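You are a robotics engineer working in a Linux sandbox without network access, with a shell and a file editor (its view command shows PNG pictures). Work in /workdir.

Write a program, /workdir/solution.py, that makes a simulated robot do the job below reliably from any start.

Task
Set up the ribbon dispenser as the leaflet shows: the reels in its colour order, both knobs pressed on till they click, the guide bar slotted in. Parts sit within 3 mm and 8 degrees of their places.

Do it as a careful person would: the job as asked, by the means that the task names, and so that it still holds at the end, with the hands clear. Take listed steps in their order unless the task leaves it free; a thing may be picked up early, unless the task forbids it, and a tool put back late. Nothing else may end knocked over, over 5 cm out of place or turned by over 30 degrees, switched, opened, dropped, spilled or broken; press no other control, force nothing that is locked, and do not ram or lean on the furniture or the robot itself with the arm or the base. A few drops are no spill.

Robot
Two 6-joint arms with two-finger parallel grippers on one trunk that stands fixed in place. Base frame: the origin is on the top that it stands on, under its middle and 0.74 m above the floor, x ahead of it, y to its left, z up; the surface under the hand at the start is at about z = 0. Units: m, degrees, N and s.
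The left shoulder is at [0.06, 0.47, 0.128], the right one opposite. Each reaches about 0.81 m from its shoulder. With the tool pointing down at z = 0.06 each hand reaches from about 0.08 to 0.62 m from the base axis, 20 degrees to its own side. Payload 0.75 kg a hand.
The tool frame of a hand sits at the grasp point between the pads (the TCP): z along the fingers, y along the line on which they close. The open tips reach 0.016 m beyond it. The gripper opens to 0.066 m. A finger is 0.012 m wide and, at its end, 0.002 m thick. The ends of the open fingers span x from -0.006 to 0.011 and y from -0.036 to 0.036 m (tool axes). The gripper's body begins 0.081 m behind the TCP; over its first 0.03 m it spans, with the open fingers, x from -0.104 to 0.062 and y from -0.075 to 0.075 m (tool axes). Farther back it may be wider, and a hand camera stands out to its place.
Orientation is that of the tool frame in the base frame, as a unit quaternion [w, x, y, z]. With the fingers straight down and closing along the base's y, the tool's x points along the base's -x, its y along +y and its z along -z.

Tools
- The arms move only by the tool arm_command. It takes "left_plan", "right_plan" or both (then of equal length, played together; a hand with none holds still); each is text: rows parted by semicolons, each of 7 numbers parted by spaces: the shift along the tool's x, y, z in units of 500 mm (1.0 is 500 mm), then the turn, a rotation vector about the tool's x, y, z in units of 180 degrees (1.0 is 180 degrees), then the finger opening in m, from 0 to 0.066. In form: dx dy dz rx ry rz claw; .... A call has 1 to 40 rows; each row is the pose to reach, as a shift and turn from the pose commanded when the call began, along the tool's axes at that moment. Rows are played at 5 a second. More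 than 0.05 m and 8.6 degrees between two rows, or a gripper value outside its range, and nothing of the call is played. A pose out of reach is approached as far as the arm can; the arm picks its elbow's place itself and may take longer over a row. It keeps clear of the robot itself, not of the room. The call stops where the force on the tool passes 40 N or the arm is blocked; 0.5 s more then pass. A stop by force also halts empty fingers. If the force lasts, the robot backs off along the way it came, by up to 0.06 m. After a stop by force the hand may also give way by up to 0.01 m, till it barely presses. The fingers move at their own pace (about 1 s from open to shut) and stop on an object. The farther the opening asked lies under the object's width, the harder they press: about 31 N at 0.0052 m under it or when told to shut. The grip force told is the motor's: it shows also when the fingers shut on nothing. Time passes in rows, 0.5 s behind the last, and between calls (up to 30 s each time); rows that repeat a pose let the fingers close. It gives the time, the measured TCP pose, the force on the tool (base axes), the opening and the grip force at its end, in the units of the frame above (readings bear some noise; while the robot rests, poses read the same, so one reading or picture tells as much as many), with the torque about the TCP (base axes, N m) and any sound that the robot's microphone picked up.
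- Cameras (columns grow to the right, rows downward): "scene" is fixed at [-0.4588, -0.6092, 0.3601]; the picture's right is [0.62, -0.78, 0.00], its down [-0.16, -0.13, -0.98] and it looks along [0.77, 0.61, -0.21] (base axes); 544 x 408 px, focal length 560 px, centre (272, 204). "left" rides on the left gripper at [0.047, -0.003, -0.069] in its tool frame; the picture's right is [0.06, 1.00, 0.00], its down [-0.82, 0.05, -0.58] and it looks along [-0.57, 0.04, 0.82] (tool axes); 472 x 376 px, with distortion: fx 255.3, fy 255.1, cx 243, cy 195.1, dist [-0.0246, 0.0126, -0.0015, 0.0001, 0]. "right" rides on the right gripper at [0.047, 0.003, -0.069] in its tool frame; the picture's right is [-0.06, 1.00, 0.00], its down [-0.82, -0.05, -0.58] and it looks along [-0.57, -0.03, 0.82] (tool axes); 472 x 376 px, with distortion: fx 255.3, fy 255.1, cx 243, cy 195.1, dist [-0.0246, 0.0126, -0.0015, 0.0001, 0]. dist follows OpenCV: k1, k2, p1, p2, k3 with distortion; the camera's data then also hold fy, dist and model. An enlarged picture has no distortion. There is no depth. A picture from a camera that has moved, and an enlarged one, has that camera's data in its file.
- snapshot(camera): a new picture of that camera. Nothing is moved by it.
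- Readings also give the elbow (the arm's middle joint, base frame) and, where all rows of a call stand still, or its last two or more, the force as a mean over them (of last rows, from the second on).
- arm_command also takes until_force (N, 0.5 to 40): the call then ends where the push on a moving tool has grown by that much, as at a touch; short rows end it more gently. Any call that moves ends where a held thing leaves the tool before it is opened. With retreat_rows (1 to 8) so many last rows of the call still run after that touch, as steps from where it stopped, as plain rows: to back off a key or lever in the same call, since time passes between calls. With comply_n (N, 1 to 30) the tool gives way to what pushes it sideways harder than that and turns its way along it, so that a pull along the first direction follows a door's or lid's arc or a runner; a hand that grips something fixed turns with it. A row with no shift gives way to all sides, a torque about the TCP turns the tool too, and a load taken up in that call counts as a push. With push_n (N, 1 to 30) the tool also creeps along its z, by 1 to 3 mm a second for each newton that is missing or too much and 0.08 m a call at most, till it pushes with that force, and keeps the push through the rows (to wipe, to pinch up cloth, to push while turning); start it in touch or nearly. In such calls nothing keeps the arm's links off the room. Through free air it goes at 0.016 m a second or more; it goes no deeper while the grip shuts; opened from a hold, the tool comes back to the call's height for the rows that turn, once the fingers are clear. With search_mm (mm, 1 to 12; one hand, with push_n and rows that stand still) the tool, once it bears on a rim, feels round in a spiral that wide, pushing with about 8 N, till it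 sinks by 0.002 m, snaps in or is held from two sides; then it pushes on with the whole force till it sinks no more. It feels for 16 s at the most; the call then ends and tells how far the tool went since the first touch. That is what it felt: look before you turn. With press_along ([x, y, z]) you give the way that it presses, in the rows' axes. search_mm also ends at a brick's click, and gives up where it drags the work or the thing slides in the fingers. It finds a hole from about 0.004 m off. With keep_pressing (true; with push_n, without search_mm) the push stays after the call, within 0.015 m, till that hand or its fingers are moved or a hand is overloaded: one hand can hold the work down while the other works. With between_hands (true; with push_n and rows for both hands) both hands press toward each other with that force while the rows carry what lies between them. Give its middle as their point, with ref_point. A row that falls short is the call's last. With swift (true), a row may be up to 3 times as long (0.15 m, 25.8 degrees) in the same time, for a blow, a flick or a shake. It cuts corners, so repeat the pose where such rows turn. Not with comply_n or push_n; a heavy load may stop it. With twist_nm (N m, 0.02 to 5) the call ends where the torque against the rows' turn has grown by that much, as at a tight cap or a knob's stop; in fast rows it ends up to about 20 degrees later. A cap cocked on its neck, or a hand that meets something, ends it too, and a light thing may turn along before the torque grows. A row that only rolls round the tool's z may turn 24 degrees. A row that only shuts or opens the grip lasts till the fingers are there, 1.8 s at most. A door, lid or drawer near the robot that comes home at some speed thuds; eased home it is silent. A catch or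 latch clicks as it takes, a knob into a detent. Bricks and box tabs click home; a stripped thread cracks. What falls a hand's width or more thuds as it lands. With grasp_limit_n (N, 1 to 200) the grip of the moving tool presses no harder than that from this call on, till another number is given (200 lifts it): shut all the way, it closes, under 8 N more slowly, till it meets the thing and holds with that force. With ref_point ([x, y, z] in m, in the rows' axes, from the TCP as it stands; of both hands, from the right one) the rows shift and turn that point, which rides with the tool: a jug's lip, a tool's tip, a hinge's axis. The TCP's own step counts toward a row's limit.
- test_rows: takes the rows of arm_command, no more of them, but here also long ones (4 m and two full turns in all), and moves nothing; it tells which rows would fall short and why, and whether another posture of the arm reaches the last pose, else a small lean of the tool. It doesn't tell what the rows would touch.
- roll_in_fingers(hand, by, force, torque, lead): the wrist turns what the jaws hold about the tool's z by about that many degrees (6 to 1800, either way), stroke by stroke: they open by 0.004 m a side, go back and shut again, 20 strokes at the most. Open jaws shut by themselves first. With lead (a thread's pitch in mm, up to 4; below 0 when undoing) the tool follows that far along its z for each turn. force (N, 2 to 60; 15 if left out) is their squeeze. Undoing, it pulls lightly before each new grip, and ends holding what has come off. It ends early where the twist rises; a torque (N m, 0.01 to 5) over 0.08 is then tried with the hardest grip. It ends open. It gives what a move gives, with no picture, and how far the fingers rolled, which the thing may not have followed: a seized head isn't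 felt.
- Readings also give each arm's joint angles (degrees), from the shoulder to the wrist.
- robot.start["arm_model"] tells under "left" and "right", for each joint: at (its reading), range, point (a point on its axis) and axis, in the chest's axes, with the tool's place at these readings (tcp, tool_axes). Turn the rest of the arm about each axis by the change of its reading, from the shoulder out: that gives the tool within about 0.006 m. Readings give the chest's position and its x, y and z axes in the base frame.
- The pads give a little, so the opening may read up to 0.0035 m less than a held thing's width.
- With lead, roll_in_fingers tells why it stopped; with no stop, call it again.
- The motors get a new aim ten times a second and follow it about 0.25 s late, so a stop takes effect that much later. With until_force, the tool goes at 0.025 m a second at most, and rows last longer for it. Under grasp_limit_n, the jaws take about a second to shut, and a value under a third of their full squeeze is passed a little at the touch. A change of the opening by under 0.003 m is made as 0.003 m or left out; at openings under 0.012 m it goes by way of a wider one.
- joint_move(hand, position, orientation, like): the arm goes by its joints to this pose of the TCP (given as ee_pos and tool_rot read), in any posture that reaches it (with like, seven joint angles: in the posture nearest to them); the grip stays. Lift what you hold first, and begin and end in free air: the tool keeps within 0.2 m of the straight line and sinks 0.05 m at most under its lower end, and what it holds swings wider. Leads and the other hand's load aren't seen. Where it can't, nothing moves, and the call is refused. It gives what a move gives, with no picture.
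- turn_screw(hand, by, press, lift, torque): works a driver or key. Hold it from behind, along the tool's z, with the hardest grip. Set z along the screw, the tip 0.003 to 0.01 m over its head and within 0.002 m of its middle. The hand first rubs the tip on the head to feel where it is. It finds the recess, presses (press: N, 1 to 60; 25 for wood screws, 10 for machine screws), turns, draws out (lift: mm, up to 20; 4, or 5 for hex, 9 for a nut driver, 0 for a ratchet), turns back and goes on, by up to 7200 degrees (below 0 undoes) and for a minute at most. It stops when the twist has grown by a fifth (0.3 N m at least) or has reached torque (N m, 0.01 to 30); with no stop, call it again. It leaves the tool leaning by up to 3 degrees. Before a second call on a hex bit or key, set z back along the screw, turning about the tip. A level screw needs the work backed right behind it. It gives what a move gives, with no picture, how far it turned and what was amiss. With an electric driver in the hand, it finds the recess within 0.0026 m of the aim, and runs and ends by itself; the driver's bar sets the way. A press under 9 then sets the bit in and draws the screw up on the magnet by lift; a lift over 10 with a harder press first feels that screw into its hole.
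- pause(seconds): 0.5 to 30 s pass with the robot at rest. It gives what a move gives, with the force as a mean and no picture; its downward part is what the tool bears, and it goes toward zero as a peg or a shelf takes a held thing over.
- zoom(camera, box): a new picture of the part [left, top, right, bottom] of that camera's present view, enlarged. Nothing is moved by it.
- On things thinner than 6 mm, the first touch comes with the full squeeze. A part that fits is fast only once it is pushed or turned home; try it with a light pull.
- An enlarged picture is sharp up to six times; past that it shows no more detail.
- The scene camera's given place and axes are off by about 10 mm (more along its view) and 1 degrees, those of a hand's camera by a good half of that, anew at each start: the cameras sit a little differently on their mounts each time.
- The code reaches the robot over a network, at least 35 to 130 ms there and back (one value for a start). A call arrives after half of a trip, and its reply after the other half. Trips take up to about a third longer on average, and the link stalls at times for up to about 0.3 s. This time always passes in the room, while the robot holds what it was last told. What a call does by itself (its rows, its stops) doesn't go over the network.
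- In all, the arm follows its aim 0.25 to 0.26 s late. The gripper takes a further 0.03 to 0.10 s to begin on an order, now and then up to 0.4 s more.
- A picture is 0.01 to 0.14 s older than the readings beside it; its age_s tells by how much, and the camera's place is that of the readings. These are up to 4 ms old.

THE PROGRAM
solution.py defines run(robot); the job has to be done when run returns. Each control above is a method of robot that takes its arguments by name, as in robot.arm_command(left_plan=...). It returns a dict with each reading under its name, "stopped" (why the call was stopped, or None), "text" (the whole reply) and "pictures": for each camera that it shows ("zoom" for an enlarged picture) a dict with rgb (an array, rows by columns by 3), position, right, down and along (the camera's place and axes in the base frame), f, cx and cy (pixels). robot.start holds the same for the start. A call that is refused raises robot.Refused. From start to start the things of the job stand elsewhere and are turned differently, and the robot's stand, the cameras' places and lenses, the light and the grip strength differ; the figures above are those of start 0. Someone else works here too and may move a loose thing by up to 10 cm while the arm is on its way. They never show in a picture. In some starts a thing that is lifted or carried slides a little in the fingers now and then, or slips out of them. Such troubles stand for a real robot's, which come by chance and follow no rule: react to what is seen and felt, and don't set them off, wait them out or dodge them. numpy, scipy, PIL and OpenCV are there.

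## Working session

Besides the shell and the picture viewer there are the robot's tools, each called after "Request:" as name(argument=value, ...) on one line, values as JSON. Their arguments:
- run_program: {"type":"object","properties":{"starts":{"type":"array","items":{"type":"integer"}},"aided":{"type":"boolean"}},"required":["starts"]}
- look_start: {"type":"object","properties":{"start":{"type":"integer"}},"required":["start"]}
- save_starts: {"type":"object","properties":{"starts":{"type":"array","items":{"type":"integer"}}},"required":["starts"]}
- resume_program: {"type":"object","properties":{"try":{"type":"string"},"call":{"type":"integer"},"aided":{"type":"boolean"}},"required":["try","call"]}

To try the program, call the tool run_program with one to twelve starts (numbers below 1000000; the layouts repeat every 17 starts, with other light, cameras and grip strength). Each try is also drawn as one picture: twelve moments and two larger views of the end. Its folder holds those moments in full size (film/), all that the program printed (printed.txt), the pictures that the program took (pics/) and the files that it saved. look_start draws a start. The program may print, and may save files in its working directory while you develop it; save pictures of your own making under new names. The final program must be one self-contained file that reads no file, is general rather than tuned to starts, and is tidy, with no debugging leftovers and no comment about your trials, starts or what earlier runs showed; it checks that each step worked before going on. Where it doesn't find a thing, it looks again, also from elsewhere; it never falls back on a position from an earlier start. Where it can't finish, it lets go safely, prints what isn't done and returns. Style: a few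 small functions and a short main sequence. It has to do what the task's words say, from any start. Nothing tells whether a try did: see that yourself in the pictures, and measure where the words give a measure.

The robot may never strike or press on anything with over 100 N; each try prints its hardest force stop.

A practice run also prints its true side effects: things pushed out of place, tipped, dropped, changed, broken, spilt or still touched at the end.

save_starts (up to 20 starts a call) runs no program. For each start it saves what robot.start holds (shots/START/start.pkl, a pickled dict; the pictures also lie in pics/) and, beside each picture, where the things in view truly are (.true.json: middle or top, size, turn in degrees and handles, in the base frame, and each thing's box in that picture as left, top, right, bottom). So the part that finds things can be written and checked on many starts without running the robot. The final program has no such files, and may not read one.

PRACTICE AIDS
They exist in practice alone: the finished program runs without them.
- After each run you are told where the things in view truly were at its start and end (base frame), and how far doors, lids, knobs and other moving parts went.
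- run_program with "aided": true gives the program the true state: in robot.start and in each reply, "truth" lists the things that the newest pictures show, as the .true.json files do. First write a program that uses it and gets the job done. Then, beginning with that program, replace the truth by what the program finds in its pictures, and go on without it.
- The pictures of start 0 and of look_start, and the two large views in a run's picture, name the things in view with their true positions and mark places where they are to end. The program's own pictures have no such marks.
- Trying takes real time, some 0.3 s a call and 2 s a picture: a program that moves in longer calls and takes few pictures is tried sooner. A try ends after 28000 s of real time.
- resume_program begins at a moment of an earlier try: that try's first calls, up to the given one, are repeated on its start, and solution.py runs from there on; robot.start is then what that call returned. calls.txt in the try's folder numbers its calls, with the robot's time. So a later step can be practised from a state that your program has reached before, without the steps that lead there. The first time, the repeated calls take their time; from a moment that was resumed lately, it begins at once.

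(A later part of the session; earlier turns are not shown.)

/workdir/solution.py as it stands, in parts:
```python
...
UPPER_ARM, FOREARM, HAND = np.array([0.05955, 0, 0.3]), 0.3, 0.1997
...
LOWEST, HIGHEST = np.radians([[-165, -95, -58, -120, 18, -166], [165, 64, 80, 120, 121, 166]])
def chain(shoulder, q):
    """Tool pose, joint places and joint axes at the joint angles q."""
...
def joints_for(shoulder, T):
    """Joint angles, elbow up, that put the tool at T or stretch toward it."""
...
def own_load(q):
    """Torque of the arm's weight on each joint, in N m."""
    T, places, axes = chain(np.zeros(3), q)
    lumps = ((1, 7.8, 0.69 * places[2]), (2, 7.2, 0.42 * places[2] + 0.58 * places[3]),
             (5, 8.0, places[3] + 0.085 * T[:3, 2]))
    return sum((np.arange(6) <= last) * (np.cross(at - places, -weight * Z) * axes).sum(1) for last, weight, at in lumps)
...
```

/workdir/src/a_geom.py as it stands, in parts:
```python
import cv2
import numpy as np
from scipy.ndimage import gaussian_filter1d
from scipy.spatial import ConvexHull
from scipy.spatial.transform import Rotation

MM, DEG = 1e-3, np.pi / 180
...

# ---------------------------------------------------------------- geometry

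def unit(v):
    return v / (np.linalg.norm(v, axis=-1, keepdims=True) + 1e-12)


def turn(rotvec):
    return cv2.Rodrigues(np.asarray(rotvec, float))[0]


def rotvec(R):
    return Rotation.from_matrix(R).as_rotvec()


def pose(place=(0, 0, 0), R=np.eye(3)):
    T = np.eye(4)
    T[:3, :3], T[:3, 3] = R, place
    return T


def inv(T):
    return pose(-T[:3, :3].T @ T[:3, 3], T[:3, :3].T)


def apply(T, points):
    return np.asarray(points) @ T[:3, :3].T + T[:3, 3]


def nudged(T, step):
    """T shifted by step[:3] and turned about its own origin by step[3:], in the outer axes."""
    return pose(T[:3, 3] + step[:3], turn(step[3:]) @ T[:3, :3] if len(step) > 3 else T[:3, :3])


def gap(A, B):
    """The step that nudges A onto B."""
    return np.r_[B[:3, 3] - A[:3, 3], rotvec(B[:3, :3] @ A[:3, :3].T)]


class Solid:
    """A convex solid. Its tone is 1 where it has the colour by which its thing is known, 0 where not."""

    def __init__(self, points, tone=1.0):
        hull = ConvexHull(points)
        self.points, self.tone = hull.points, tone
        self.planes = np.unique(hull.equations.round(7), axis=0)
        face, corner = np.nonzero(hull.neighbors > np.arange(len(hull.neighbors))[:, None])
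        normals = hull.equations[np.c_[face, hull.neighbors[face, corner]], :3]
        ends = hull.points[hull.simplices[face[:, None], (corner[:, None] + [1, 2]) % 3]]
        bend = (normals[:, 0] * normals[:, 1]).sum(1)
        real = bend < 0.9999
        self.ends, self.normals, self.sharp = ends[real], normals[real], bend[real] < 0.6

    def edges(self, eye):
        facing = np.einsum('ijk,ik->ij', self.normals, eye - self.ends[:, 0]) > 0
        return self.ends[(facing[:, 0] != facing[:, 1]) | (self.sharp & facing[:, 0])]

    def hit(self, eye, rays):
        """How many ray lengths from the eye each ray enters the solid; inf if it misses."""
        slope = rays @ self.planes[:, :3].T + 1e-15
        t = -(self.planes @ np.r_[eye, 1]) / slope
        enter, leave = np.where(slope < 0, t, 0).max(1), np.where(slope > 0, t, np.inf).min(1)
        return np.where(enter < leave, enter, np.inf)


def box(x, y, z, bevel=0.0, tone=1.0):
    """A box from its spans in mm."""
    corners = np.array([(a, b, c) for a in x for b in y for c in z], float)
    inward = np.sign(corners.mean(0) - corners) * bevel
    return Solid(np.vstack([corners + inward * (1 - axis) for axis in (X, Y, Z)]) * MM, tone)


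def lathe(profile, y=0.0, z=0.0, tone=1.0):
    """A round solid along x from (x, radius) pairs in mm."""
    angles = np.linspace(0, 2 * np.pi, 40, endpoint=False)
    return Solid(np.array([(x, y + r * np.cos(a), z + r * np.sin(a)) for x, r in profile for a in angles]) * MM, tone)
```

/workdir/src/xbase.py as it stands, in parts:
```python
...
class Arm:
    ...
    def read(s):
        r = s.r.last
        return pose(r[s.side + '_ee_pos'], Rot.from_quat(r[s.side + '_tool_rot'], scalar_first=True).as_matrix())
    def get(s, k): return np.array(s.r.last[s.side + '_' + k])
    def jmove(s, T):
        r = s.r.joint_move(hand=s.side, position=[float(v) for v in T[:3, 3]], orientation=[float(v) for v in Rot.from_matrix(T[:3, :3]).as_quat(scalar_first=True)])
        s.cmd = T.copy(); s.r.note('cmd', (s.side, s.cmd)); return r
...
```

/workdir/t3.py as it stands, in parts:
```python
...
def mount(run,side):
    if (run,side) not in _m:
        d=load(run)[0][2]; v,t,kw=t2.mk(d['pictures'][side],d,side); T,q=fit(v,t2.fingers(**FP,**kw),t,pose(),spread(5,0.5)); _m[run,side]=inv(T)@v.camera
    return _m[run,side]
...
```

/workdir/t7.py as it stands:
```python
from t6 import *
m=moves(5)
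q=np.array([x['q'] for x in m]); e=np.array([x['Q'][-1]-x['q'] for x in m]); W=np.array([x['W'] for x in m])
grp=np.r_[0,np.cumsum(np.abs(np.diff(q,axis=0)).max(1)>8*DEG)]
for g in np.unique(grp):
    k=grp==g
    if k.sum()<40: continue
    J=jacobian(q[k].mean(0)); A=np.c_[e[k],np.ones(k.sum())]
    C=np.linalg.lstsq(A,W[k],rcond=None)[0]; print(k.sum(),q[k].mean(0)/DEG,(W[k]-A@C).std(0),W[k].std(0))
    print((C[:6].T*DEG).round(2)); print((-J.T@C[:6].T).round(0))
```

View /workdir/v/a.png

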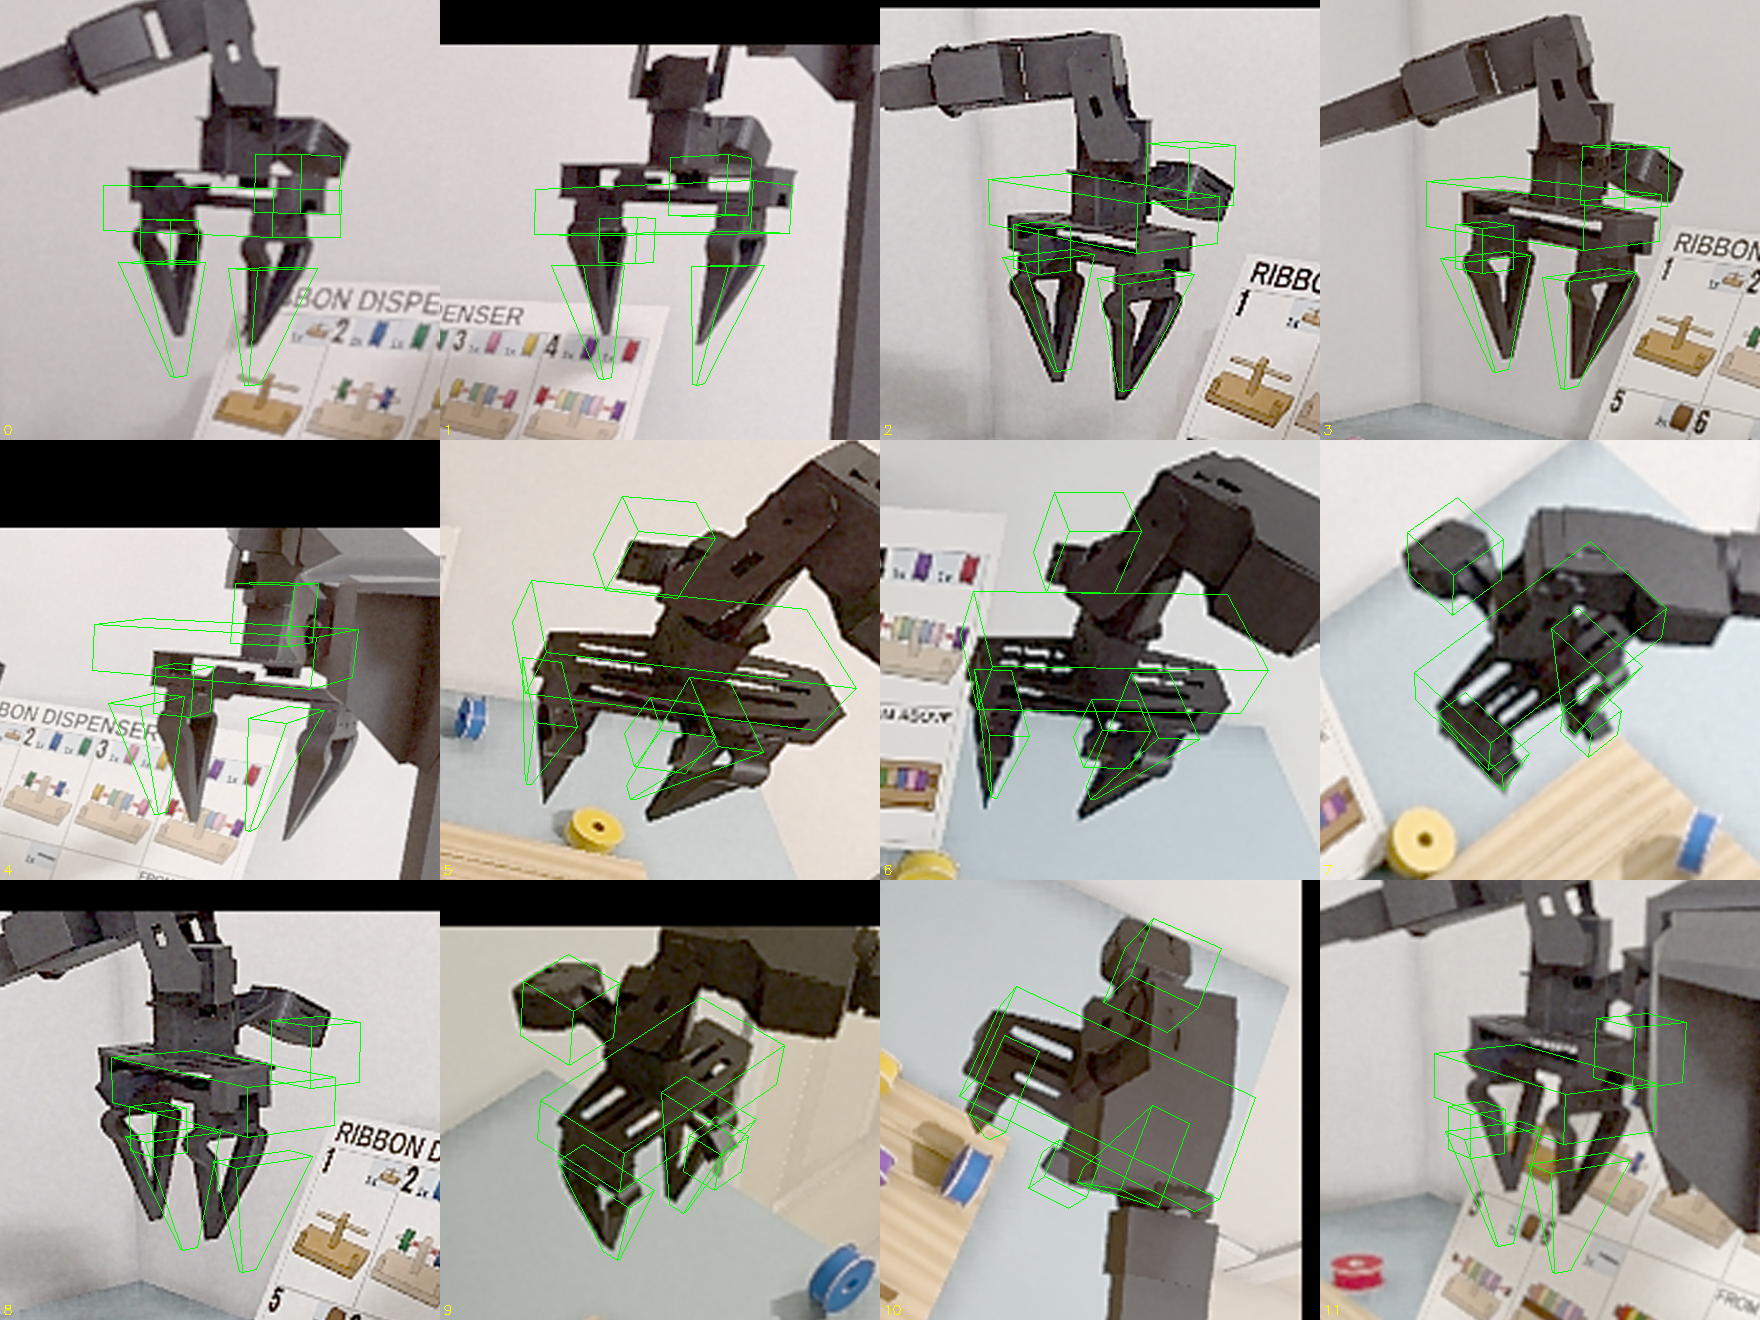

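```bash
cd /workdir && mkdir -p old && cp -r src old/src1 && mv t1.py t4.py t5.py t7.py t8.py t9.py t10.py old/ && mv src/e1.py src/e2.py src/e3.py src/e4.py src/xbase.py old/ && python - <<'E'
s=open('src/a_geom.py').read()
s=s.replace("""from scipy.ndimage import gaussian_filter1d
""","""from scipy.ndimage import gaussian_filter1d
from scipy.optimize import least_squares, linear_sum_assignment
""").replace("import cv2\n","from itertools import product\n\nimport cv2\n",1)
s=s.replace("""

# ---------------------------------------------------------------- geometry
""",'''

class Trouble(Exception):
    """A step did not work out."""


# ---------------------------------------------------------------- geometry
''')
s=s.replace("""def turn(rotvec):""","""def length(v):
    return np.linalg.norm(v, axis=-1)


def ramp(value, low, high):
    return np.clip((value - low) / (high - low), 0, 1)


def turn(rotvec):""")
a=s.index('class Solid'); 
s=s[:a]+'''class Solid:
    """A convex solid. A face's tone is 1 if it has the colour by which its thing is known, 0 if not.

    end_tone is that of the faces that look along x."""

    def __init__(self, points, tone=1.0, end_tone=None):
        hull = ConvexHull(points)
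        self.points = hull.points[hull.vertices]
        self.planes = np.unique(hull.equations.round(7), axis=0)
        self.tones = np.where(np.abs(self.planes[:, 0]) > 0.9, tone if end_tone is None else end_tone, tone)
        face, corner = np.nonzero(hull.neighbors > np.arange(len(hull.neighbors))[:, None])
        normals = hull.equations[np.c_[face, hull.neighbors[face, corner]], :3]
        ends = hull.points[hull.simplices[face[:, None], (corner[:, None] + [1, 2]) % 3]]
        bend = (normals[:, 0] * normals[:, 1]).sum(1)
        real = bend < 0.9999
        self.ends, self.normals, self.sharp = ends[real], normals[real], bend[real] < 0.6

    def edges(self, eye):
        facing = np.einsum('ijk,ik->ij', self.normals, eye - self.ends[:, 0]) > 0
        return self.ends[(facing[:, 0] != facing[:, 1]) | (self.sharp & facing[:, 0])]

    def hit(self, eye, rays):
        """How many ray lengths from the eye each ray enters the solid (inf if it misses), and the tone there."""
        slope = rays @ self.planes[:, :3].T + 1e-15
        t = -(self.planes @ np.r_[eye, 1]) / slope
        fronts, leave = np.where(slope < 0, t, 0), np.where(slope > 0, t, np.inf).min(1)
        enter = fronts.max(1)
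        return np.where(enter < leave, enter, np.inf), self.tones[fronts.argmax(1)] * (enter < leave)

    def distance(self, points):
        return (points @ self.planes[:, :3].T + self.planes[:, 3]).max(1)


def box(x, y, z, bevel=0.0, **tones):
    """A box from its spans in mm."""
    corners = np.array(list(product(x, y, z)), float)
    inward = np.sign(corners.mean(0) - corners) * bevel
    return Solid(np.vstack([corners + inward * (1 - axis) for axis in (X, Y, Z)]) * MM, **tones)


def lathe(profile, y=0.0, z=0.0, sides=40, **tones):
    """A round solid along x from (x, radius) pairs in mm."""
    angles = np.linspace(0, 2 * np.pi, sides, endpoint=False)
    points = [(x, y + r * np.cos(a), z + r * np.sin(a)) for x, r in profile for a in angles]
    return Solid(np.array(points) * MM, **tones)
'''
open('src/a_geom.py','w').write(s)
E
cat > src/b_view.py <<'E'


# ---------------------------------------------------------------- fitting shapes to pictures

OPPONENTS = np.array([[0.33, 1.5, 0], [0.33, -1.5, 1.2], [0.33, 0, -1.2]], np.float32)


def camera_of(picture):
    return pose(picture['position'], turn(rotvec(np.c_[picture['right'], picture['down'], picture['along']])))


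class View:
    """A picture and its camera. blinds are (pose, solid) pairs that stand in the way."""

    def __init__(self, picture, camera, blinds=(), gains=1.0):
        self.camera, self.eye, self.blinds = camera, camera[:3, 3], list(blinds)
        self.focal = np.array([picture['f'], picture.get('fy', picture['f'])])
        self.centre = np.array([picture['cx'], picture['cy']]) - 0.5
        self.dist = np.array(picture.get('dist', np.zeros(5)), float)
        self.rgb = cv2.GaussianBlur((picture['rgb'] * gains).astype(np.float32), (0, 0), 0.6)
        self.size, self.toned = np.array(self.rgb.shape[1::-1]), {}

    def tone(self, tone):
        if tone not in self.toned:
            self.toned[tone] = tone(self.rgb).astype(np.float32)
        return self.toned[tone]

    def project(self, points):
        p = apply(inv(self.camera), points)
        x, y = (np.clip(p[..., i] / np.maximum(p[..., 2], 1e-4), -2, 2) for i in (0, 1))
        k1, k2, p1, p2, k3 = self.dist
        r2 = np.minimum(x * x + y * y, 2)
        k = 1 + r2 * (k1 + r2 * (k2 + r2 * k3)) + 2 * p1 * y + 2 * p2 * x
        return np.stack([x * k + p2 * r2, y * k + p1 * r2], -1) * self.focal + self.centre

    def shows(self, points, border=3):
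        pixels = self.project(points)
        seen = ((pixels > border) & (pixels < self.size - 1 - border)).all(-1)
        for T, solid in self.blinds:
            eye = apply(inv(T), self.eye)
            seen[seen] = solid.hit(eye, apply(inv(T), points[seen]) - eye)[0] > 1
        return seen


def sample(image, pixels):
    return cv2.remap(image, pixels.astype(np.float32), None, cv2.INTER_LINEAR, borderMode=cv2.BORDER_REPLICATE)


def outline(view, solids, T, count=500):
    """Visible edge points of the solids at pose T, their normals in the picture and the step in tone there."""
    eye = apply(inv(T), view.eye)
    ends = np.vstack([s.edges(eye) for s in solids])
    run = np.r_[0, np.cumsum(length(np.diff(unit(ends - eye), axis=1)[:, 0]))]
    at = np.interp(np.arange(0, run[-1], 1 / view.focal[0]), run, np.arange(len(run)))
    along = np.diff(ends, axis=1)[at.astype(int), 0]
    points = ends[at.astype(int), 0] + along * (at % 1)[:, None]
    keep = np.nonzero(view.shows(apply(T, points)))[0]
    keep = keep[::len(keep) // count + 1]
    points, along, rays = points[keep], unit(along[keep]), points[keep] - eye
    across = unit(np.cross(rays, along)) * 0.4 * MM
    depths, tones = np.stack([s.hit(eye, np.vstack([rays, rays + across, rays - across])) for s in solids], 1)
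    tones = np.take_along_axis(tones, depths.argmin(0)[None], 0).reshape(3, -1)
    keep = depths.min(0)[:len(rays)] > 1 - 0.3 * MM / length(rays)
    here, ahead, aside = (view.project(apply(T, points + d)) for d in (0, along * MM, across))
    normals = unit(ahead - here)[:, ::-1] * [1, -1]
    normals *= np.sign(((aside - here) * normals).sum(1, keepdims=True))
    return apply(T, points[keep]), normals[keep], (tones[1] - tones[2])[keep]


def edge_strengths(view, tone, pixels, normals, steps, reach):
    """For each edge point and each half pixel along its normal: how well such an edge shows, and the contrast."""
    lines = pixels[:, None] + normals[:, None] * np.arange(-reach - 2, reach + 2.1, 0.5)[:, None]
    sideways = normals[:, None, ::-1] * [1, -1]
    colours, tones = (sum(sample(image, lines + k * sideways) for k in (-1.5, 0, 1.5)) / 3
                      for image in (view.rgb, view.tone(tone)))
    contrast = length(gaussian_filter1d(colours @ OPPONENTS, 1.2, axis=1, order=1))
    strength = contrast / (gaussian_filter1d(colours.mean(2), 8, axis=1) + 25) / 0.02
    agrees = ramp(gaussian_filter1d(tones, 2.5, axis=1, order=1) * steps[:, None], 0.003, 0.025)
    gate = np.where(np.abs(steps)[:, None] > 0.9, 0.2 + 0.8 * agrees, np.where(np.abs(steps)[:, None] > 0.1, 1, 0.5))
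    return (gate * strength ** 2 / (1 + strength ** 2))[:, 4:-4], contrast[:, 4:-4]


def nearest_edges(offsets, strengths, contrast, within=2.5):
    """Offset and strength of the likeliest peak of contrast on each line."""
    before, here, after = contrast[:, :-2], contrast[:, 1:-1], contrast[:, 2:]
    peaks = strengths[:, 1:-1] * (here >= before) * (here >= after)
    peaks *= ramp(here / (here.max(1, keepdims=True) + 1e-6), 0.15, 0.5)
    fine = offsets[1:-1] + np.clip(0.25 * (after - before) / np.maximum(2 * here - before - after, 1e-6), -0.25, 0.25)
    best = np.arange(len(peaks)), (peaks * np.exp(-0.5 * (fine / within) ** 2)).argmax(1)
    return fine[best], peaks[best]


def best_step(offsets, strengths, J, start):
    """Random search for the step, in units of the prior's spread, that lays most edge points on edges."""
    rng = np.random.default_rng(0)
    rows, blur = np.arange(len(J)), offsets[-1] / 4
    steps = np.vstack([np.zeros(J.shape[1]), start + rng.normal(size=(1500, J.shape[1]))])
    while blur > 0.6:
        table = cv2.dilate(strengths, np.ones((1, 2 * int(blur) + 1)))
        table = gaussian_filter1d(table, blur, axis=1, mode='constant')
        table[:, [0, -1]] = 0
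        columns = np.clip(np.rint(2 * (steps @ J.T - offsets[0])), 0, len(offsets) - 1).astype(int)
        score = table[rows, columns].mean(1) - 0.002 * ((steps - start) ** 2).sum(1)
        best = steps[np.argsort(-score)[:30]]
        scatter = np.linalg.cholesky(np.linalg.inv(J.T @ J / len(J) * (2.5 / blur) ** 2 + 6 * np.eye(J.shape[1])))
        steps = np.vstack([best, np.repeat(best, 15, 0) + rng.normal(size=(450, J.shape[1])) @ scatter.T])
        blur *= 0.75
    return steps[0]


def edge_table(views, solids, tone, T, spread, limit):
    """Offsets searched, edge strengths and contrasts there, and the pixels that each edge point moves per nudge."""
    lines, rates = [], []
    for view in views:
        points, normals, steps = outline(view, solids, T, 200 + 400 // len(views))
        if len(points) > 15:
            pixels = view.project(points)
            moves = spread.T[:, None, :3] + np.cross(spread.T[:, None, 3:], points - T[:3, 3])
            rates.append(((view.project(points + 0.01 * moves) - pixels) * normals).sum(2).T / 0.01)
            lines.append((view, tone, pixels, normals, steps))
    if not lines:
        return None
    J = np.vstack(rates)
    reach = int(np.clip(2.5 * np.median(length(J)), 4, limit))
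    return np.arange(-reach, reach + 0.1, 0.5), *np.hstack([edge_strengths(*line, reach) for line in lines]), J


def fit(views, solids, tone, guess, spread):
    """Lay the solids' edges on those of the pictures. spread (6 x n) spans the likely nudges of the guess.

    Returns the share of the edges that the pictures bear out, and the pose."""
    state, quality = np.zeros(spread.shape[1]), 0.0
    for limit in (40, 8, 4, 4, 4):
        table = edge_table(views, solids, tone, nudged(guess, spread @ state), spread, limit)
        if table is None:
            return 0.0, guess
        offsets, strengths, contrast, J = table
        if limit > 4:
            some = slice(None, None, len(J) // 250 + 1)
            state += best_step(offsets, strengths[some], J[some], -state)
            continue
        miss, found = nearest_edges(offsets, strengths, contrast)
        step = np.zeros_like(state)
        for _ in range(6):
            weight = found / (1 + ((miss - J @ step) / 0.8) ** 2) ** 2
            step = np.linalg.solve(J.T * weight @ J + np.eye(len(state)), J.T @ (weight * miss) - state)
        state, quality = state + step, np.mean(found * (np.abs(miss - J @ step) < 1.2))
    return quality, nudged(guess, spread @ state)


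def spread(shift, angle):
    """Likely nudges from a shift in mm and an angle in degrees, each one number or one per axis."""
    return np.diag(np.r_[np.ones(3) * shift * MM, np.ones(3) * angle * DEG])


def best_of(scored):
    return max(scored, key=lambda pair: pair[0], default=(-np.inf, None))
E
cat > src/c_shapes.py <<'E'


# ---------------------------------------------------------------- the colours and shapes of things

def wood(rgb):
    return ramp((rgb[..., 0] - rgb[..., 2]) / (rgb[..., 0] + rgb[..., 2] + 20), -0.08, 0.35)


def black(rgb):
    return ramp(rgb.max(-1), 110, 45)


ROD_Y, ROD_Z, ROD_END, POST = 15.0, 84.5, 96.3, 10.5
SLOT_Y, SLOT_FLOOR, SLOT_TOP = -44.1, 32.2, 52.2
STAND = [box((-112, 112), (-58, 58), (3.2, 24), 0.7),
         box((-POST, POST), (ROD_Y - 18.7, ROD_Y + 18.7), (21, 102), 1.7),
         lathe([(-ROD_END, 5), (1 - ROD_END, 6), (ROD_END - 1, 6), (ROD_END, 5)], ROD_Y, ROD_Z, tone=0.5)]
STAND += [box((e * 100.7, e * 108), (SLOT_Y - 10, SLOT_Y + 10), (24, SLOT_TOP)) for e in (-1, 1)]
STAND += [box((e * 88.3, e * 107.9), (SLOT_Y + s * 4.4, SLOT_Y + s * 10), (24, SLOT_TOP))
          for e in (-1, 1) for s in (-1, 1)]
ROOM = [box((-900, 900), (-900, 900), (-99, 0)), box((-900, 900), (620, 900), (0, 900)),
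        box((690, 900), (-900, 900), (0, 900)), box((-48, 48), (-48, 48), (-30, 110), 25),
        box((-400, 10), (-30, 30), (0, 900)), box((-150, 165), (365, 575), (-60, 110), 55),
        box((-150, 165), (-575, -365), (-60, 110), 55)]


def fingertips(opening):
    corners = [(x, y, 16) for x in (-2, 8.2) for y in (0.4, 1)] + [(x, y, -22) for x in (-14.7, 15.6) for y in (3.7, 18.6)]
    return [Solid((np.array(corners) * MM + Y * opening / 2) * [1, side, 1]) for side in (-1, 1)]


FINGER_ROOTS = box((-25, 25), (-80, 80), (-30, -13))
FINGER_MASKS = {side: Solid(np.array([(x, side * y, 17.5) for x in (-3, 9.5) for y in (-0.8, 2.5)]
                                     + [(x, side * y, -60) for x in (-28, 34) for y in (5, 29)]) * MM)
                for side in (-1, 1)}
FINGER_BALLS = np.array([(3 - 0.04 * t + k * (4 + 0.14 * t), side * (0.7 + 0.26 * t), 16 - t, 1 + 0.185 * t)
                         for t in (1, 5, 11, 19, 30, 45, 68) for k in (-1, 0, 1) for side in (-1, 1)]) * MM
HAND_BALLS = np.array([(x, y, -96, 16) for x in (-14, 17) for y in range(-60, 61, 20)]
                      + [(x, y, z, 15) for x, z in ((-70, -119), (-91, -108)) for y in (-10, 10)]
                      + [(49, 0, -73, 16), (0, 0, -135, 38), (0, 0, -170, 38)]) * MM


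class Thing:
    """Something on the table: its solids as seen, its hulls as kept clear of, its colour and its pose."""

    def __init__(self, name, solids, tone=None, hulls=None, T=None):
        self.name, self.solids, self.tone, self.hulls, self.pose = name, solids, tone, hulls or solids, T
        self.radius = max(length(hull.points).max() for hull in self.hulls)

    def clearance(self, balls):
        rough = length(balls[:, :3] - self.pose[:3, 3]) - self.radius - balls[:, 3]
        if rough.min() > 0.04:
            return rough.min()
        near = balls[rough <= 0.04]
        points = apply(inv(self.pose), near[:, :3])
        return min((hull.distance(points) - near[:, 3]).min() for hull in self.hulls)
E
cat > src/e_arm.py <<'E'


# ---------------------------------------------------------------- driving an arm

OPEN = 0.066
SAG = np.radians([0, 0.15, 0.14, 0.7, 0.5, 0])
FLEX = np.radians([0, -0.02, 0, -0.3, -0.3, 0])
FRICTION, FRICTION_BY_LOAD = np.radians([[0.35, 0.25, 0.4, 0.25, 0.25, 0.45], [0, 0.07, 0.07, 0, 0, 0]])


class Arm:
    """One soft arm. Its angles and poses are the true ones: the readings with the errors found for them."""

    def __init__(self, robot, side):
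        self.robot, self.side = robot, side
        self.shoulder = np.add(robot.start['chest position'], robot.start['arm_model'][side]['point'][1])
        self.errors, self.leads, self.gains = np.zeros(6), np.zeros((3, 6)), np.ones(3)
        self.heading, self.claw, self.held, self.in_hand = np.zeros(6, int), OPEN, None, None
        self.note(robot.start)
        picture = robot.start['pictures'][side]
        self.told_mount = inv(chain(self.shoulder, self.read)[0]) @ camera_of(picture)
        view = View(picture, self.told_mount, [(pose(), FINGER_ROOTS)])
        self.mount = inv(fit([view], fingertips(self.width), black, pose(), spread(5, 0.5))[1]) @ self.told_mount
        self.aim = self.read

    def note(self, reply):
        R = Rotation.from_quat(np.roll(reply[self.side + '_tool_rot'], -1)).as_matrix()
        self.read = joints_for(self.shoulder, pose(reply[self.side + '_ee_pos'], R))
        self.width = reply[self.side + '_gripper_width']

    @property
    def q(self):
        return self.read + self.errors + FLEX * own_load(self.read)

    @property
    def tool(self):
        return chain(self.shoulder, self.q)[0]

    def take_over(self):
        """Give the arm a known aim, a little above where it is."""
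        aim = np.clip(self.read + np.radians([0, -4, 0, 0, 2, 0]), LOWEST, HIGHEST)
        T = chain(self.shoulder, aim)[0]
        quaternion = np.roll(Rotation.from_matrix(T[:3, :3]).as_quat(), 1)
        self.note(self.robot.joint_move(hand=self.side, position=T[:3, 3].tolist(), orientation=quaternion.tolist()))
        self.aim = aim

    def aims(self, path):
        """What to command so that the joints follow the path in spite of their sag and friction."""
        here, aims = self.q, []
        for q in path:
            load, moving = own_load(q), np.abs(q - here) > 0.03 * DEG
            self.heading = np.where(moving, np.sign(q - here), self.heading if aims else 0).astype(int)
            here = np.where(moving, q, here)
            lead = self.heading * (FRICTION + FRICTION_BY_LOAD * np.abs(load)) + self.leads[self.heading, range(6)]
            aims.append(q - self.errors - (SAG + FLEX) * load + lead)
        return aims

    def plan(self, aims):
        start = inv(chain(self.shoulder, self.aim)[0])
        steps = [start @ chain(self.shoulder, aim)[0] for aim in aims]
        rows = [(*step[:3, 3] / 0.5, *rotvec(step[:3, :3]) / np.pi, self.claw) for step in steps]
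        return '; '.join(' '.join(f'{number:.6f}' for number in row) for row in rows)

    def line(self, T, pace=0.012):
        """Joint angles along the straight way to the pose T."""
        start = self.tool
        step = gap(start, T)
        count = int(max(length(step[:3]) / pace, length(step[3:]) / (4 * DEG))) + 1
        return [joints_for(self.shoulder, nudged(start, step * (i + 1) / count)) for i in range(count)]

    def reach(self, T, within=1.0, tries=3, pace=0.012):
        """Go straight to the pose T through free air, correcting till the tool is within so many mm of it."""
        for _ in range(tries):
            path = self.line(T, pace)
            play({self: path})
            self.leads[self.heading, range(6)] += 0.6 * (path[-1] - self.q) * np.abs(self.heading)
            self.leads = np.clip(self.leads, -0.5 * DEG, 0.5 * DEG)
            if length(gap(self.tool, T)[:3]) < within * MM:
                break

    def grip(self, opening):
        self.claw = opening
        self.note(self.robot.arm_command(**{self.side + '_plan': self.plan([self.aim] * 2)}))

    def snapshot(self):
        picture = self.robot.snapshot(camera=self.side)['pictures'][self.side]
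        self.read = joints_for(self.shoulder, camera_of(picture) @ inv(self.told_mount))
        return picture

    def look(self):
        picture, tool = self.snapshot(), self.tool
        fingers = [(tool @ pose(side * self.width / 2 * Y), mask) for side, mask in FINGER_MASKS.items()]
        return View(picture, tool @ self.mount, fingers, self.gains)

    def balls(self, q, opening=None):
        """Balls (x, y, z, radius) that cover the hand and the forearm at the joint angles q."""
        T, places, _ = chain(self.shoulder, q)
        fingers = FINGER_BALLS + np.outer(np.sign(FINGER_BALLS[:, 1]), [0, (opening or self.width) / 2, 0, 0])
        hand = np.vstack([fingers, HAND_BALLS])
        forearm = np.linspace([*places[2], 0.048], [*places[3], 0.042], 7)
        return np.vstack([np.c_[apply(T, hand[:, :3]), hand[:, 3]], forearm])


def rows_needed(a, b):
    """How many rows the way between two sets of joint angles takes at the least."""
    step = gap(chain(0 * X, a)[0], chain(0 * X, b)[0])
    return max(length(step[:3]) / 0.048, length(step[3:]) / (8.3 * DEG))


def play(paths):
    """Move each arm along its path of joint angles, all in step. Returns the robot's words."""
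    arms, count, words = list(paths), max(map(len, paths.values())) + 1, ''
    rows = [np.array([arm.aim for arm in arms])]
    for row in np.stack([arm.aims(path + path[-1:] * (count - len(path))) for arm, path in paths.items()], 1):
        rows += list(np.linspace(rows[-1], row, int(max(map(rows_needed, rows[-1], row))) + 2)[1:])
    for first in range(1, len(rows), 20):
        batch = dict(zip(arms, np.stack(rows[first:first + 20], 1)))
        reply = arms[0].robot.arm_command(**{arm.side + '_plan': arm.plan(aims) for arm, aims in batch.items()})
        for arm, aims in batch.items():
            arm.note(reply)
            arm.aim = arm.read if reply['stopped'] else aims[-1]
        if reply['stopped']:
            raise Trouble(reply['stopped'])
        words += reply['text']
    return words
E
cat > src/f_cell.py <<'E'


# ---------------------------------------------------------------- getting about

DOWN = np.diag([-1.0, 1, -1])
SIGHT = 17 * DEG


class Cell:
    """The two arms and all that is known to stand around them."""

    def __init__(self, robot):
        self.arms = [Arm(robot, side) for side in ('left', 'right')]
        self.stand = Thing('stand', STAND, wood)
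        self.leaflet = Thing('leaflet', [box((380, 700), (-400, 450), (0, 270))], T=pose())
        self.things = [Thing('room', ROOM, T=pose()), self.stand, self.leaflet]

    def other(self, arm):
        return self.arms[arm is self.arms[0]]

    def clearance(self, balls, but=()):
        return min(thing.clearance(balls) for thing in self.things if thing.pose is not None and thing not in but)


def ease(arm, T):
    """The joint angles for a pose, and how many degrees the tightest joint has left (below 0: out of reach)."""
    q = joints_for(arm.shoulder, T)
    return q, np.minimum(q - LOWEST, HIGHEST - q).min() / DEG


def paced(corners):
    """Joint angles a row apart along the corners, slowing at the end."""
    fine = np.vstack([np.linspace(a, b, int(np.abs(b - a).max() / (6 * DEG)) + 2) for a, b in zip(corners, corners[1:])])
    run = np.r_[0, np.cumsum([rows_needed(a, b) for a, b in zip(fine, fine[1:])])] / 0.85
    marks = np.r_[np.linspace(0, max(run[-1] - 0.3, 0), int(run[-1] + 0.7) + 1)[1:], run[-1]]
    return list(np.stack([np.interp(marks, run, angles) for angles in fine.T], 1))


def route(cell, arm, goal):
    """A path to the joint angles goal that keeps the arm and its load clear, raised and drawn in as needed."""
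    def raised(q, height, inward=0.0):
        T = chain(arm.shoulder, q)[0]
        shift = max(height - T[2, 3], 0) * Z + inward * unit((arm.shoulder - T[:3, 3]) * [1, 1, 0])
        return np.clip(joints_for(arm.shoulder, nudged(T, shift)), LOWEST, HIGHEST)

    def room_at(q):
        balls = arm.balls(q)
        if arm.held:
            load = apply(chain(arm.shoulder, q)[0] @ arm.in_hand, arm.held.balls[:, :3])
            balls = np.vstack([balls, np.c_[load, arm.held.balls[:, 3]]])
        apart = length(balls[:, None, :3] - others[:, :3]) - balls[:, 3:] - others[:, 3]
        return min(cell.clearance(balls, [arm.held]), apart.min())

    start, others, tried = arm.q, cell.other(arm).balls(cell.other(arm).q), []
    first, last = room_at(start), room_at(goal)
    for inward, height in product((0, 0.12), (0, 0.16, 0.22, 0.28, 0.34)):
        middle = raised((start + goal) / 2, height, inward)
        path = paced([start, raised(start, height), middle, raised(goal, height), goal])
        away = 0.004 * np.arange(len(path)) - 0.002
        wanted = np.minimum(0.02, np.minimum(first + away, last + away[::-1]))
        tried.append((min(room_at(q) - least for q, least in zip(path, wanted)), path))
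        if tried[-1][0] >= 0:
            break
    spare, path = best_of(tried)
    if spare < -0.012:
        raise Trouble(f'no clear way for the {arm.side} arm')
    return path


def travel(cell, goals):
    play({arm: route(cell, arm, joints_for(arm.shoulder, T)) for arm, T in goals.items()})


def mirrored(arm, x, y, z, yaw, pitch):
    """A pose given for the left hand, as it is for this arm."""
    side = np.sign(arm.shoulder[1])
    return pose((x, side * y, z), turn(Z * side * yaw * DEG) @ DOWN @ turn(Y * pitch * DEG))


def park(cell, *arms):
    goals = {arm: mirrored(arm, 0.28, 0.36, 0.32, -45, 0) for arm in arms}
    goals = {arm: T for arm, T in goals.items() if length(gap(arm.tool, T)[:3]) > 0.03}
    if goals:
        travel(cell, goals)


def viewpoint(arm, point, distance, yaw, lean, sway=0):
    """The pose from which the camera sees a point above the fingers. Angles are in degrees from the arm's plane."""
    x, y, _ = point - arm.shoulder
    R = turn(Z * np.arctan2(y, x)) @ turn(np.array([sway, -lean, 0]) * DEG) @ turn(Z * yaw * DEG) @ DOWN
    tilted = R @ turn(Y * SIGHT)
    return pose(point - distance * R[:, 2] - tilted @ arm.mount[:3, 3], tilted)
E
cat > src/g_see.py <<'E'


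# ---------------------------------------------------------------- finding things

CELL = 0.004
GROUND = np.stack(np.meshgrid(np.arange(-0.1, 0.76, CELL), np.arange(-0.68, 0.72, CELL), 0, indexing='ij'), -1)[:, :, 0]


def overhead(views, tones, height):
    """For each tone, a map of it on a level, as the mean of all the views that show each place."""
    points = GROUND + height * Z
    sums, counts = np.zeros((len(tones), *points.shape[:2]), np.float32), np.float32(1e-3)
    for view in views:
        seen, pixels = view.shows(points.reshape(-1, 3)).reshape(points.shape[:2]), view.project(points)
        weight = (seen * (view.eye[2] / length(points - view.eye)) ** 4).astype(np.float32)
        sums += [weight * sample(view.tone(tone), pixels) for tone in tones]
        counts = counts + weight
    return sums / counts


def rectangles(plan, size, count, rim=0.016):
    """The poses, best first, at which a rectangle of that size stands out most from its rim on a map."""
    span = int((length(np.array(size)) / 2 + rim) / CELL) + 1
    x, y = np.mgrid[-span:span + 1, -span:span + 1] * CELL
    yaws, scores = np.radians(np.arange(0, 180, 4)), []
    for yaw in yaws:
        out = np.maximum(np.abs(x * np.cos(yaw) + y * np.sin(yaw)) - size[0] / 2,
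                         np.abs(y * np.cos(yaw) - x * np.sin(yaw)) - size[1] / 2)
        inside, around = out <= 0, (out > 0) & (out < rim)
        scores.append(cv2.filter2D(plan, -1, inside / inside.sum() - around / around.sum(), borderType=cv2.BORDER_CONSTANT))
    score, which = np.max(scores, 0), np.argmax(scores, 0)
    for _ in range(count):
        at = np.unravel_index(score.argmax(), score.shape)
        yield pose(GROUND[at], turn(Z * yaws[which[at]]))
        score[length(GROUND - GROUND[at]) < 0.03] = -1


def swung(arm, T, angle):
    """Likely nudges of a thing at T, as it appears when the wrist is off by about that many degrees."""
    nudges = spread(4, angle)
    nudges[:3, 3:] = np.cross(nudges[3:, 3:].T, T[:3, 3] - apply(arm.tool, -HAND * Z)).T
    return nudges


def search_stand(views, tilt):
    plan = overhead(views, [wood], 0.02)[0] * (length(GROUND - [0.28, 0.05, 0]) < 0.3)
    guesses = [T @ pose(R=turn(Z * flip)) for T in rectangles(plan, (0.228, 0.122), 4) for flip in (0, np.pi)]
    return best_of(fit(views, STAND, wood, T, spread((6, 6, 3 * tilt), (tilt, tilt, 2))) for T in guesses)


def solve_errors(cell, sightings):
    """Set the joints' errors and the stand's pose so that all sightings of it agree. Returns how far off they stay."""
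    def misses(x):
        errors, stand = dict(zip(cell.arms, x[:12].reshape(2, 6))), pose((*x[12:14], 0), turn(Z * x[14]))
        gaps = [gap(chain(arm.shoulder, q + errors[arm])[0] @ seen, stand) for arm, q, seen in sightings]
        return np.r_[x[:12] / (2 * DEG), (gaps / np.diag(spread((0.7, 0.7, 1), (0.4, 0.4, 0.2)))).ravel()]

    T = cell.stand.pose
    start = np.r_[cell.arms[0].errors, cell.arms[1].errors, T[:2, 3], np.arctan2(T[1, 0], T[0, 0])]
    result = least_squares(misses, start, loss='soft_l1', x_scale=0.01, ftol=1e-3)
    cell.arms[0].errors, cell.arms[1].errors = result.x[:12].reshape(2, 6)
    cell.stand.pose = pose((*result.x[12:14], 0), turn(Z * result.x[14]))
    return length(result.fun[12:].reshape(-1, 6))


def calibrate(cell):
    """Find the stand, and from several views of it the errors of the joints' readings."""
    sightings, stand = [], cell.stand
    for arm in cell.arms:
        park(cell, cell.other(arm))
        for yaw, lean, sway in ((0, 15, 0), (-65, 30, -15), (-130, 10, 15), (0, 45, 0), (65, 10, 20), (130, 25, -15)):
            middle = np.array([0.28, 0.05, 0.04]) if stand.pose is None else stand.pose[:3, 3] + 0.04 * Z
            poses = [viewpoint(arm, middle, 0.36 / np.cos(np.hypot(more, sway) * DEG), yaw, more, sway)
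                     for more in range(lean, 60, 5)]
            poses = [T for T in poses if ease(arm, T)[1] > 0]
            if not poses:
                continue
            travel(cell, {arm: poses[0]})
            view, quality = arm.look(), 0
            if any(arm is seer for seer, _, _ in sightings):
                quality, T = fit([view], STAND, wood, stand.pose, swung(arm, stand.pose, 2))
            if quality < 0.55:
                quality, T = search_stand([view], 3)
            quality, T = fit([view], STAND, wood, T, spread(4, 1.5))
            if quality > 0.5:
                sightings.append((arm, arm.q - arm.errors, inv(arm.tool) @ T))
                stand.pose = T
                misses = solve_errors(cell, sightings)
    print('calibration', misses.round(1), [(arm.errors / DEG).round(1) for arm in cell.arms])  # dev


SURVEY = ((0.36, 0.48, 0.32, -90, 22), (0.38, 0.35, 0.32, -90, 12), (0.36, 0.2, 0.32, -90, 8),
          (0.28, 0.25, 0.32, 0, 12), (0.42, 0.36, 0.32, 0, -5))
E
cat > src/x_dev.py <<'E'


import pickle, time
np.set_printoptions(precision=4, suppress=True, linewidth=170)
class Rec:
    def __init__(s, robot):
        s.r = robot; s.start = robot.start; s.Refused = robot.Refused; s.f = open('log.pkl', 'wb'); s.last = robot.start; s.n = 0
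        pickle.dump(('start', {}, robot.start), s.f)
    def note(s, k, v):
        pickle.dump(('note', k, v), s.f); s.f.flush()
    def __getattr__(s, name):
        def call(**kw):
            r = getattr(s.r, name)(**kw); s.n += 1
            if 'left_ee_pos' in r: s.last = r
            pickle.dump((name, kw, r), s.f); s.f.flush()
            return r
        return call
E
cat > src/y5.py <<'E'
def run(robot):
    robot = Rec(robot); cell = Cell(robot)
    for arm in cell.arms: arm.take_over()
    park(cell, *cell.arms); robot.snapshot(camera='scene')
    robot.note('tag', 'cal'); calibrate(cell)
    st = [t for t in robot.start['truth'] if 'stand' in t['name']]
    if st: print('stand', (gap(pose((*st[0]['centre'][:2], 0), turn(Z * st[0]['yaw'] * DEG)), cell.stand.pose) / np.diag(spread(1, 1))).round(1), robot.last['time_s'])
    robot.note('cal', {a.side: dict(errors=a.errors, mount=a.mount, told_mount=a.told_mount, shoulder=a.shoulder) for a in cell.arms}); robot.note('stand', cell.stand.pose)
    robot.note('tag', 'survey'); park(cell, *cell.arms)
    for spot in SURVEY:
        travel(cell, {arm: mirrored(arm, *spot) for arm in cell.arms})
        for arm in cell.arms: arm.look()
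    rng = np.random.default_rng(1)
    for arm in cell.arms:
        park(cell, cell.other(arm)); E = []
        for base in (mirrored(arm, 0.28, 0.3, 0.13, 30, 0), mirrored(arm, 0.22, 0.0, 0.17, -70, -15)):
            travel(cell, {arm: base})
            for k in range(7):
                T = nudged(base, np.r_[rng.normal(size=3) * 0.006, rng.normal(size=3) * 0.01]); e = []
                for i in range(2):
                    q0 = arm.read; arm.reach(T, tries=1); e.append(length(gap(arm.tool, T)[:3]) / MM)
                    robot.note('servo', dict(side=arm.side, q0=q0, q=arm.read, aim=arm.aim, heading=arm.heading, want=joints_for(arm.shoulder, T) - arm.q + arm.read, i=i, k=k))
                E.append(e)
        print(arm.side, np.median(E, 0).round(1), np.max(E, 0).round(1))
E
cat > mk.sh <<'E'
#!/bin/bash
# usage: mk.sh [experiment]
cd /workdir; cat src/[a-w]_*.py src/x_dev.py ${1:+src/$1.py} > solution.py; python -c "import ast;ast.parse(open('/workdir/solution.py').read())"
E
chmod +x mk.sh; ./mk.sh y5
cat > dv.py <<'E'
import glob
from util import *
for f in sorted(glob.glob('/workdir/src/[a-w]_*.py')): exec(compile(open(f).read(),f,'exec'))
U6=np.r_[[MM]*3,[DEG]*3]
def draw(view, solids, T, im=None, sc=1):
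    if im is None: im=cv2.resize(np.clip(view.rgb,0,255).astype(np.uint8),None,fx=sc,fy=sc,interpolation=cv2.INTER_CUBIC)
    if T is None: return im
    P,N,S=outline(view,solids,T)
    for u,s in zip(view.project(P),S):
        cv2.circle(im,tuple(np.rint(((u+.5)*sc-.5)*16).astype(int)),10,(0,255,0) if abs(s)>.9 else (255,0,255),-1,cv2.LINE_AA,4)
    return im
def thing(p,name): return [t for t in p['truth'] if name in t['name']]
class Fake:
    def __init__(s,start): s.start=start
E
python - <<'E'
from dv import *
import time
for s in range(17):
    d=pickle.load(open(f'shots/{s}/start.pkl','rb')); t=time.time(); c=Cell(Fake(d))
    print(s,[(gap(a.told_mount,a.mount)/U6).round(1) for a in c.arms],[(a.tool[:3,3]).round(2) for a in c.arms],round(time.time()-t,2))
for a in c.arms:
    print([ease(a,mirrored(a,*s))[1].round() for s in SURVEY+((0.28, 0.36, 0.32, -45, 0),)])
    for mid in ([0.33,0.1,0.04],[0.22,0,0.04]):
      for yaw, lean, sway in ((0, 15, 0), (-65, 30, -15), (-130, 10, 15), (0, 45, 0), (65, 10, 20), (130, 25, -15)):
        P=[(more,viewpoint(a,np.array(mid),0.36 / np.cos(np.hypot(more, sway) * DEG), yaw, more, sway)) for more in range(lean,60,5)]; P=[(m,T) for m,T in P if ease(a,T)[1]>0]
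        print(yaw,P[0][0],P[0][1][:3,3].round(2),(ease(a,P[0][1])[0]/DEG).round(),round(c.clearance(a.balls(ease(a,P[0][1])[0])),3)) if P else print('none')
E
```

```text
0 [array([0., 0., 0., 0., 0., 0.]), array([0., 0., 0., 0., 0., 0.])] [array([0.34, 0.09, 0.26]), array([ 0.34, -0.25,  0.28])] 0.02
1 [array([0., 0., 0., 0., 0., 0.]), array([0., 0., 0., 0., 0., 0.])] [array([0.33, 0.11, 0.22]), array([ 0.34, -0.24,  0.26])] 0.01
2 [array([0., 0., 0., 0., 0., 0.]), array([0., 0., 0., 0., 0., 0.])] [array([0.39, 0.47, 0.22]), array([ 0.36, -0.33,  0.23])] 0.01
3 [array([0., 0., 0., 0., 0., 0.]), array([0., 0., 0., 0., 0., 0.])] [array([0.29, 0.02, 0.22]), array([ 0.44, -0.36,  0.22])] 0.01
4 [array([0., 0., 0., 0., 0., 0.]), array([0., 0., 0., 0., 0., 0.])] [array([0.34, 0.09, 0.22]), array([ 0.36, -0.21,  0.22])] 0.01
5 [array([0., 0., 0., 0., 0., 0.]), array([0., 0., 0., 0., 0., 0.])] [array([0.4 , 0.47, 0.26]), array([ 0.31, -0.39,  0.27])] 0.01
6 [array([0., 0., 0., 0., 0., 0.]), array([0., 0., 0., 0., 0., 0.])] [array([0.35, 0.05, 0.22]), array([ 0.36, -0.22,  0.23])] 0.01
7 [array([0., 0., 0., 0., 0., 0.]), array([0., 0., 0., 0., 0., 0.])] [array([0.35, 0.05, 0.22]), array([ 0.27, -0.23,  0.33])] 0.01
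8 [array([0., 0., 0., 0., 0., 0.]), array([0., 0., 0., 0., 0., 0.])] [array([0.34, 0.08, 0.25]), array([ 0.34, -0.24,  0.25])] 0.01
9 [array([0., 0., 0., 0., 0., 0.]), array([0., 0., 0., 0., 0., 0.])] [array([0.34, 0.07, 0.22]), array([ 0.33, -0.26,  0.29])] 0.01
10 [array([0., 0., 0., 0., 0., 0.]), array([0., 0., 0., 0., 0., 0.])] [array([0.33, 0.11, 0.22]), array([ 0.32, -0.15,  0.22])] 0.01
11 [array([0., 0., 0., 0., 0., 0.]), array([0., 0., 0., 0., 0., 0.])] [array([0.29, 0.04, 0.27]), array([ 0.29, -0.2 ,  0.3 ])] 0.01
12 [array([0., 0., 0., 0., 0., 0.]), array([0., 0., 0., 0., 0., 0.])] [array([0.28, 0.05, 0.27]), array([ 0.34, -0.25,  0.23])] 0.01
13 [array([0., 0., 0., 0., 0., 0.]), array([0., 0., 0., 0., 0., 0.])] [array([0.34, 0.07, 0.22]), array([ 0.35, -0.23,  0.22])] 0.01
14 [array([0., 0., 0., 0., 0., 0.]), array([0., 0., 0., 0., 0., 0.])] [array([0.35, 0.05, 0.22]), array([ 0.28, -0.22,  0.3 ])] 0.01
15 [array([0., 0., 0., 0., 0., 0.]), array([0., 0., 0., 0., 0., 0.])] [array([0.34, 0.09, 0.22]), array([ 0.37, -0.3 ,  0.22])] 0.01
16 [array([0., 0., 0., 0., 0., 0.]), array([0., 0., 0., 0., 0., 0.])] [array([0.33, 0.13, 0.22]), array([ 0.31, -0.17,  0.27])] 0.01
[np.float64(14.0), np.float64(8.0), np.float64(1.0), np.float64(5.0), np.float64(17.0), np.float64(14.0)]
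0 15 [0.3  0.14 0.33] [-53.  17. -43.   0. 118.   0.] 0.047
-65 30 [0.29 0.27 0.35] [-37. -22.   2.  -6.  88.  78.] 0.069
-130 10 [0.21 0.09 0.32] [-84.   4. -15.  35.  95. 105.] 0.047
0 45 [0.16 0.33 0.36] [-52. -46.  14.  -1.  94.   2.] -0.036
65 10 [0.24 0.09 0.34] [-68.  18. -46.   6. 116. -76.] 0.113
130 25 [0.32 0.28 0.32] [ -9. -17.  12. -45.  89. -86.] 0.041
0 20 [0.2  0.08 0.33] [-71.  15. -41.  -0. 113.   0.] 0.107
-65 30 [0.23 0.18 0.35] [-57. -15.  -4.  -5.  87.  75.] 0.086
-130 10 [0.11 0.03 0.32] [-99.  11. -25.  35.  96. 109.] -0.014
0 45 [0.13 0.27 0.36] [-70. -40.  12.  -1.  90.   1.] -0.036
65 15 [0.12 0.04 0.34] [-86.  16. -43.   7. 110. -76.] 0.032
130 25 [0.26 0.18 0.32] [-32. -12.   7. -44.  85. -89.] 0.044
[np.float64(14.0), np.float64(8.0), np.float64(1.0), np.float64(5.0), np.float64(17.0), np.float64(14.0)]
0 35 [ 0.25 -0.07  0.35] [ 64.  10. -35.   0.  97.  -0.] 0.086
-65 30 [ 0.2  -0.02  0.34] [ 74.  11. -34.  -3.  90.  70.] 0.104
-130 20 [ 0.36 -0.05  0.32] [ 40.  20. -35.  38.  87. 108.] 0.037
0 45 [ 0.21 -0.16  0.36] [ 64. -17.  -4.   0.  83.  -1.] 0.117
65 30 [ 0.35 -0.1   0.35] [ 48.  14. -39.  10.  95. -76.] 0.052
130 25 [0.17 0.01 0.32] [  92.   12.  -21.  -41.   80. -101.] -0.008
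0 20 [ 0.2  -0.08  0.33] [ 71.  15. -42.   0. 113.  -0.] 0.107
-65 30 [ 0.11 -0.14  0.34] [ 85. -16.  -3.  -5.  86.  75.] 0.067
-130 10 [ 0.29 -0.1   0.32] [ 44.  10. -23.  35.  95. 109.] 0.046
0 45 [ 0.13 -0.27  0.36] [ 70. -40.  12.   1.  90.  -1.] 0.187
65 15 [ 0.28 -0.09  0.34] [ 57.  18. -46.   7. 111. -76.] 0.065
130 25 [ 0.07 -0.11  0.32] [111. -10.   6. -45.  85. -89.] 0.037
```

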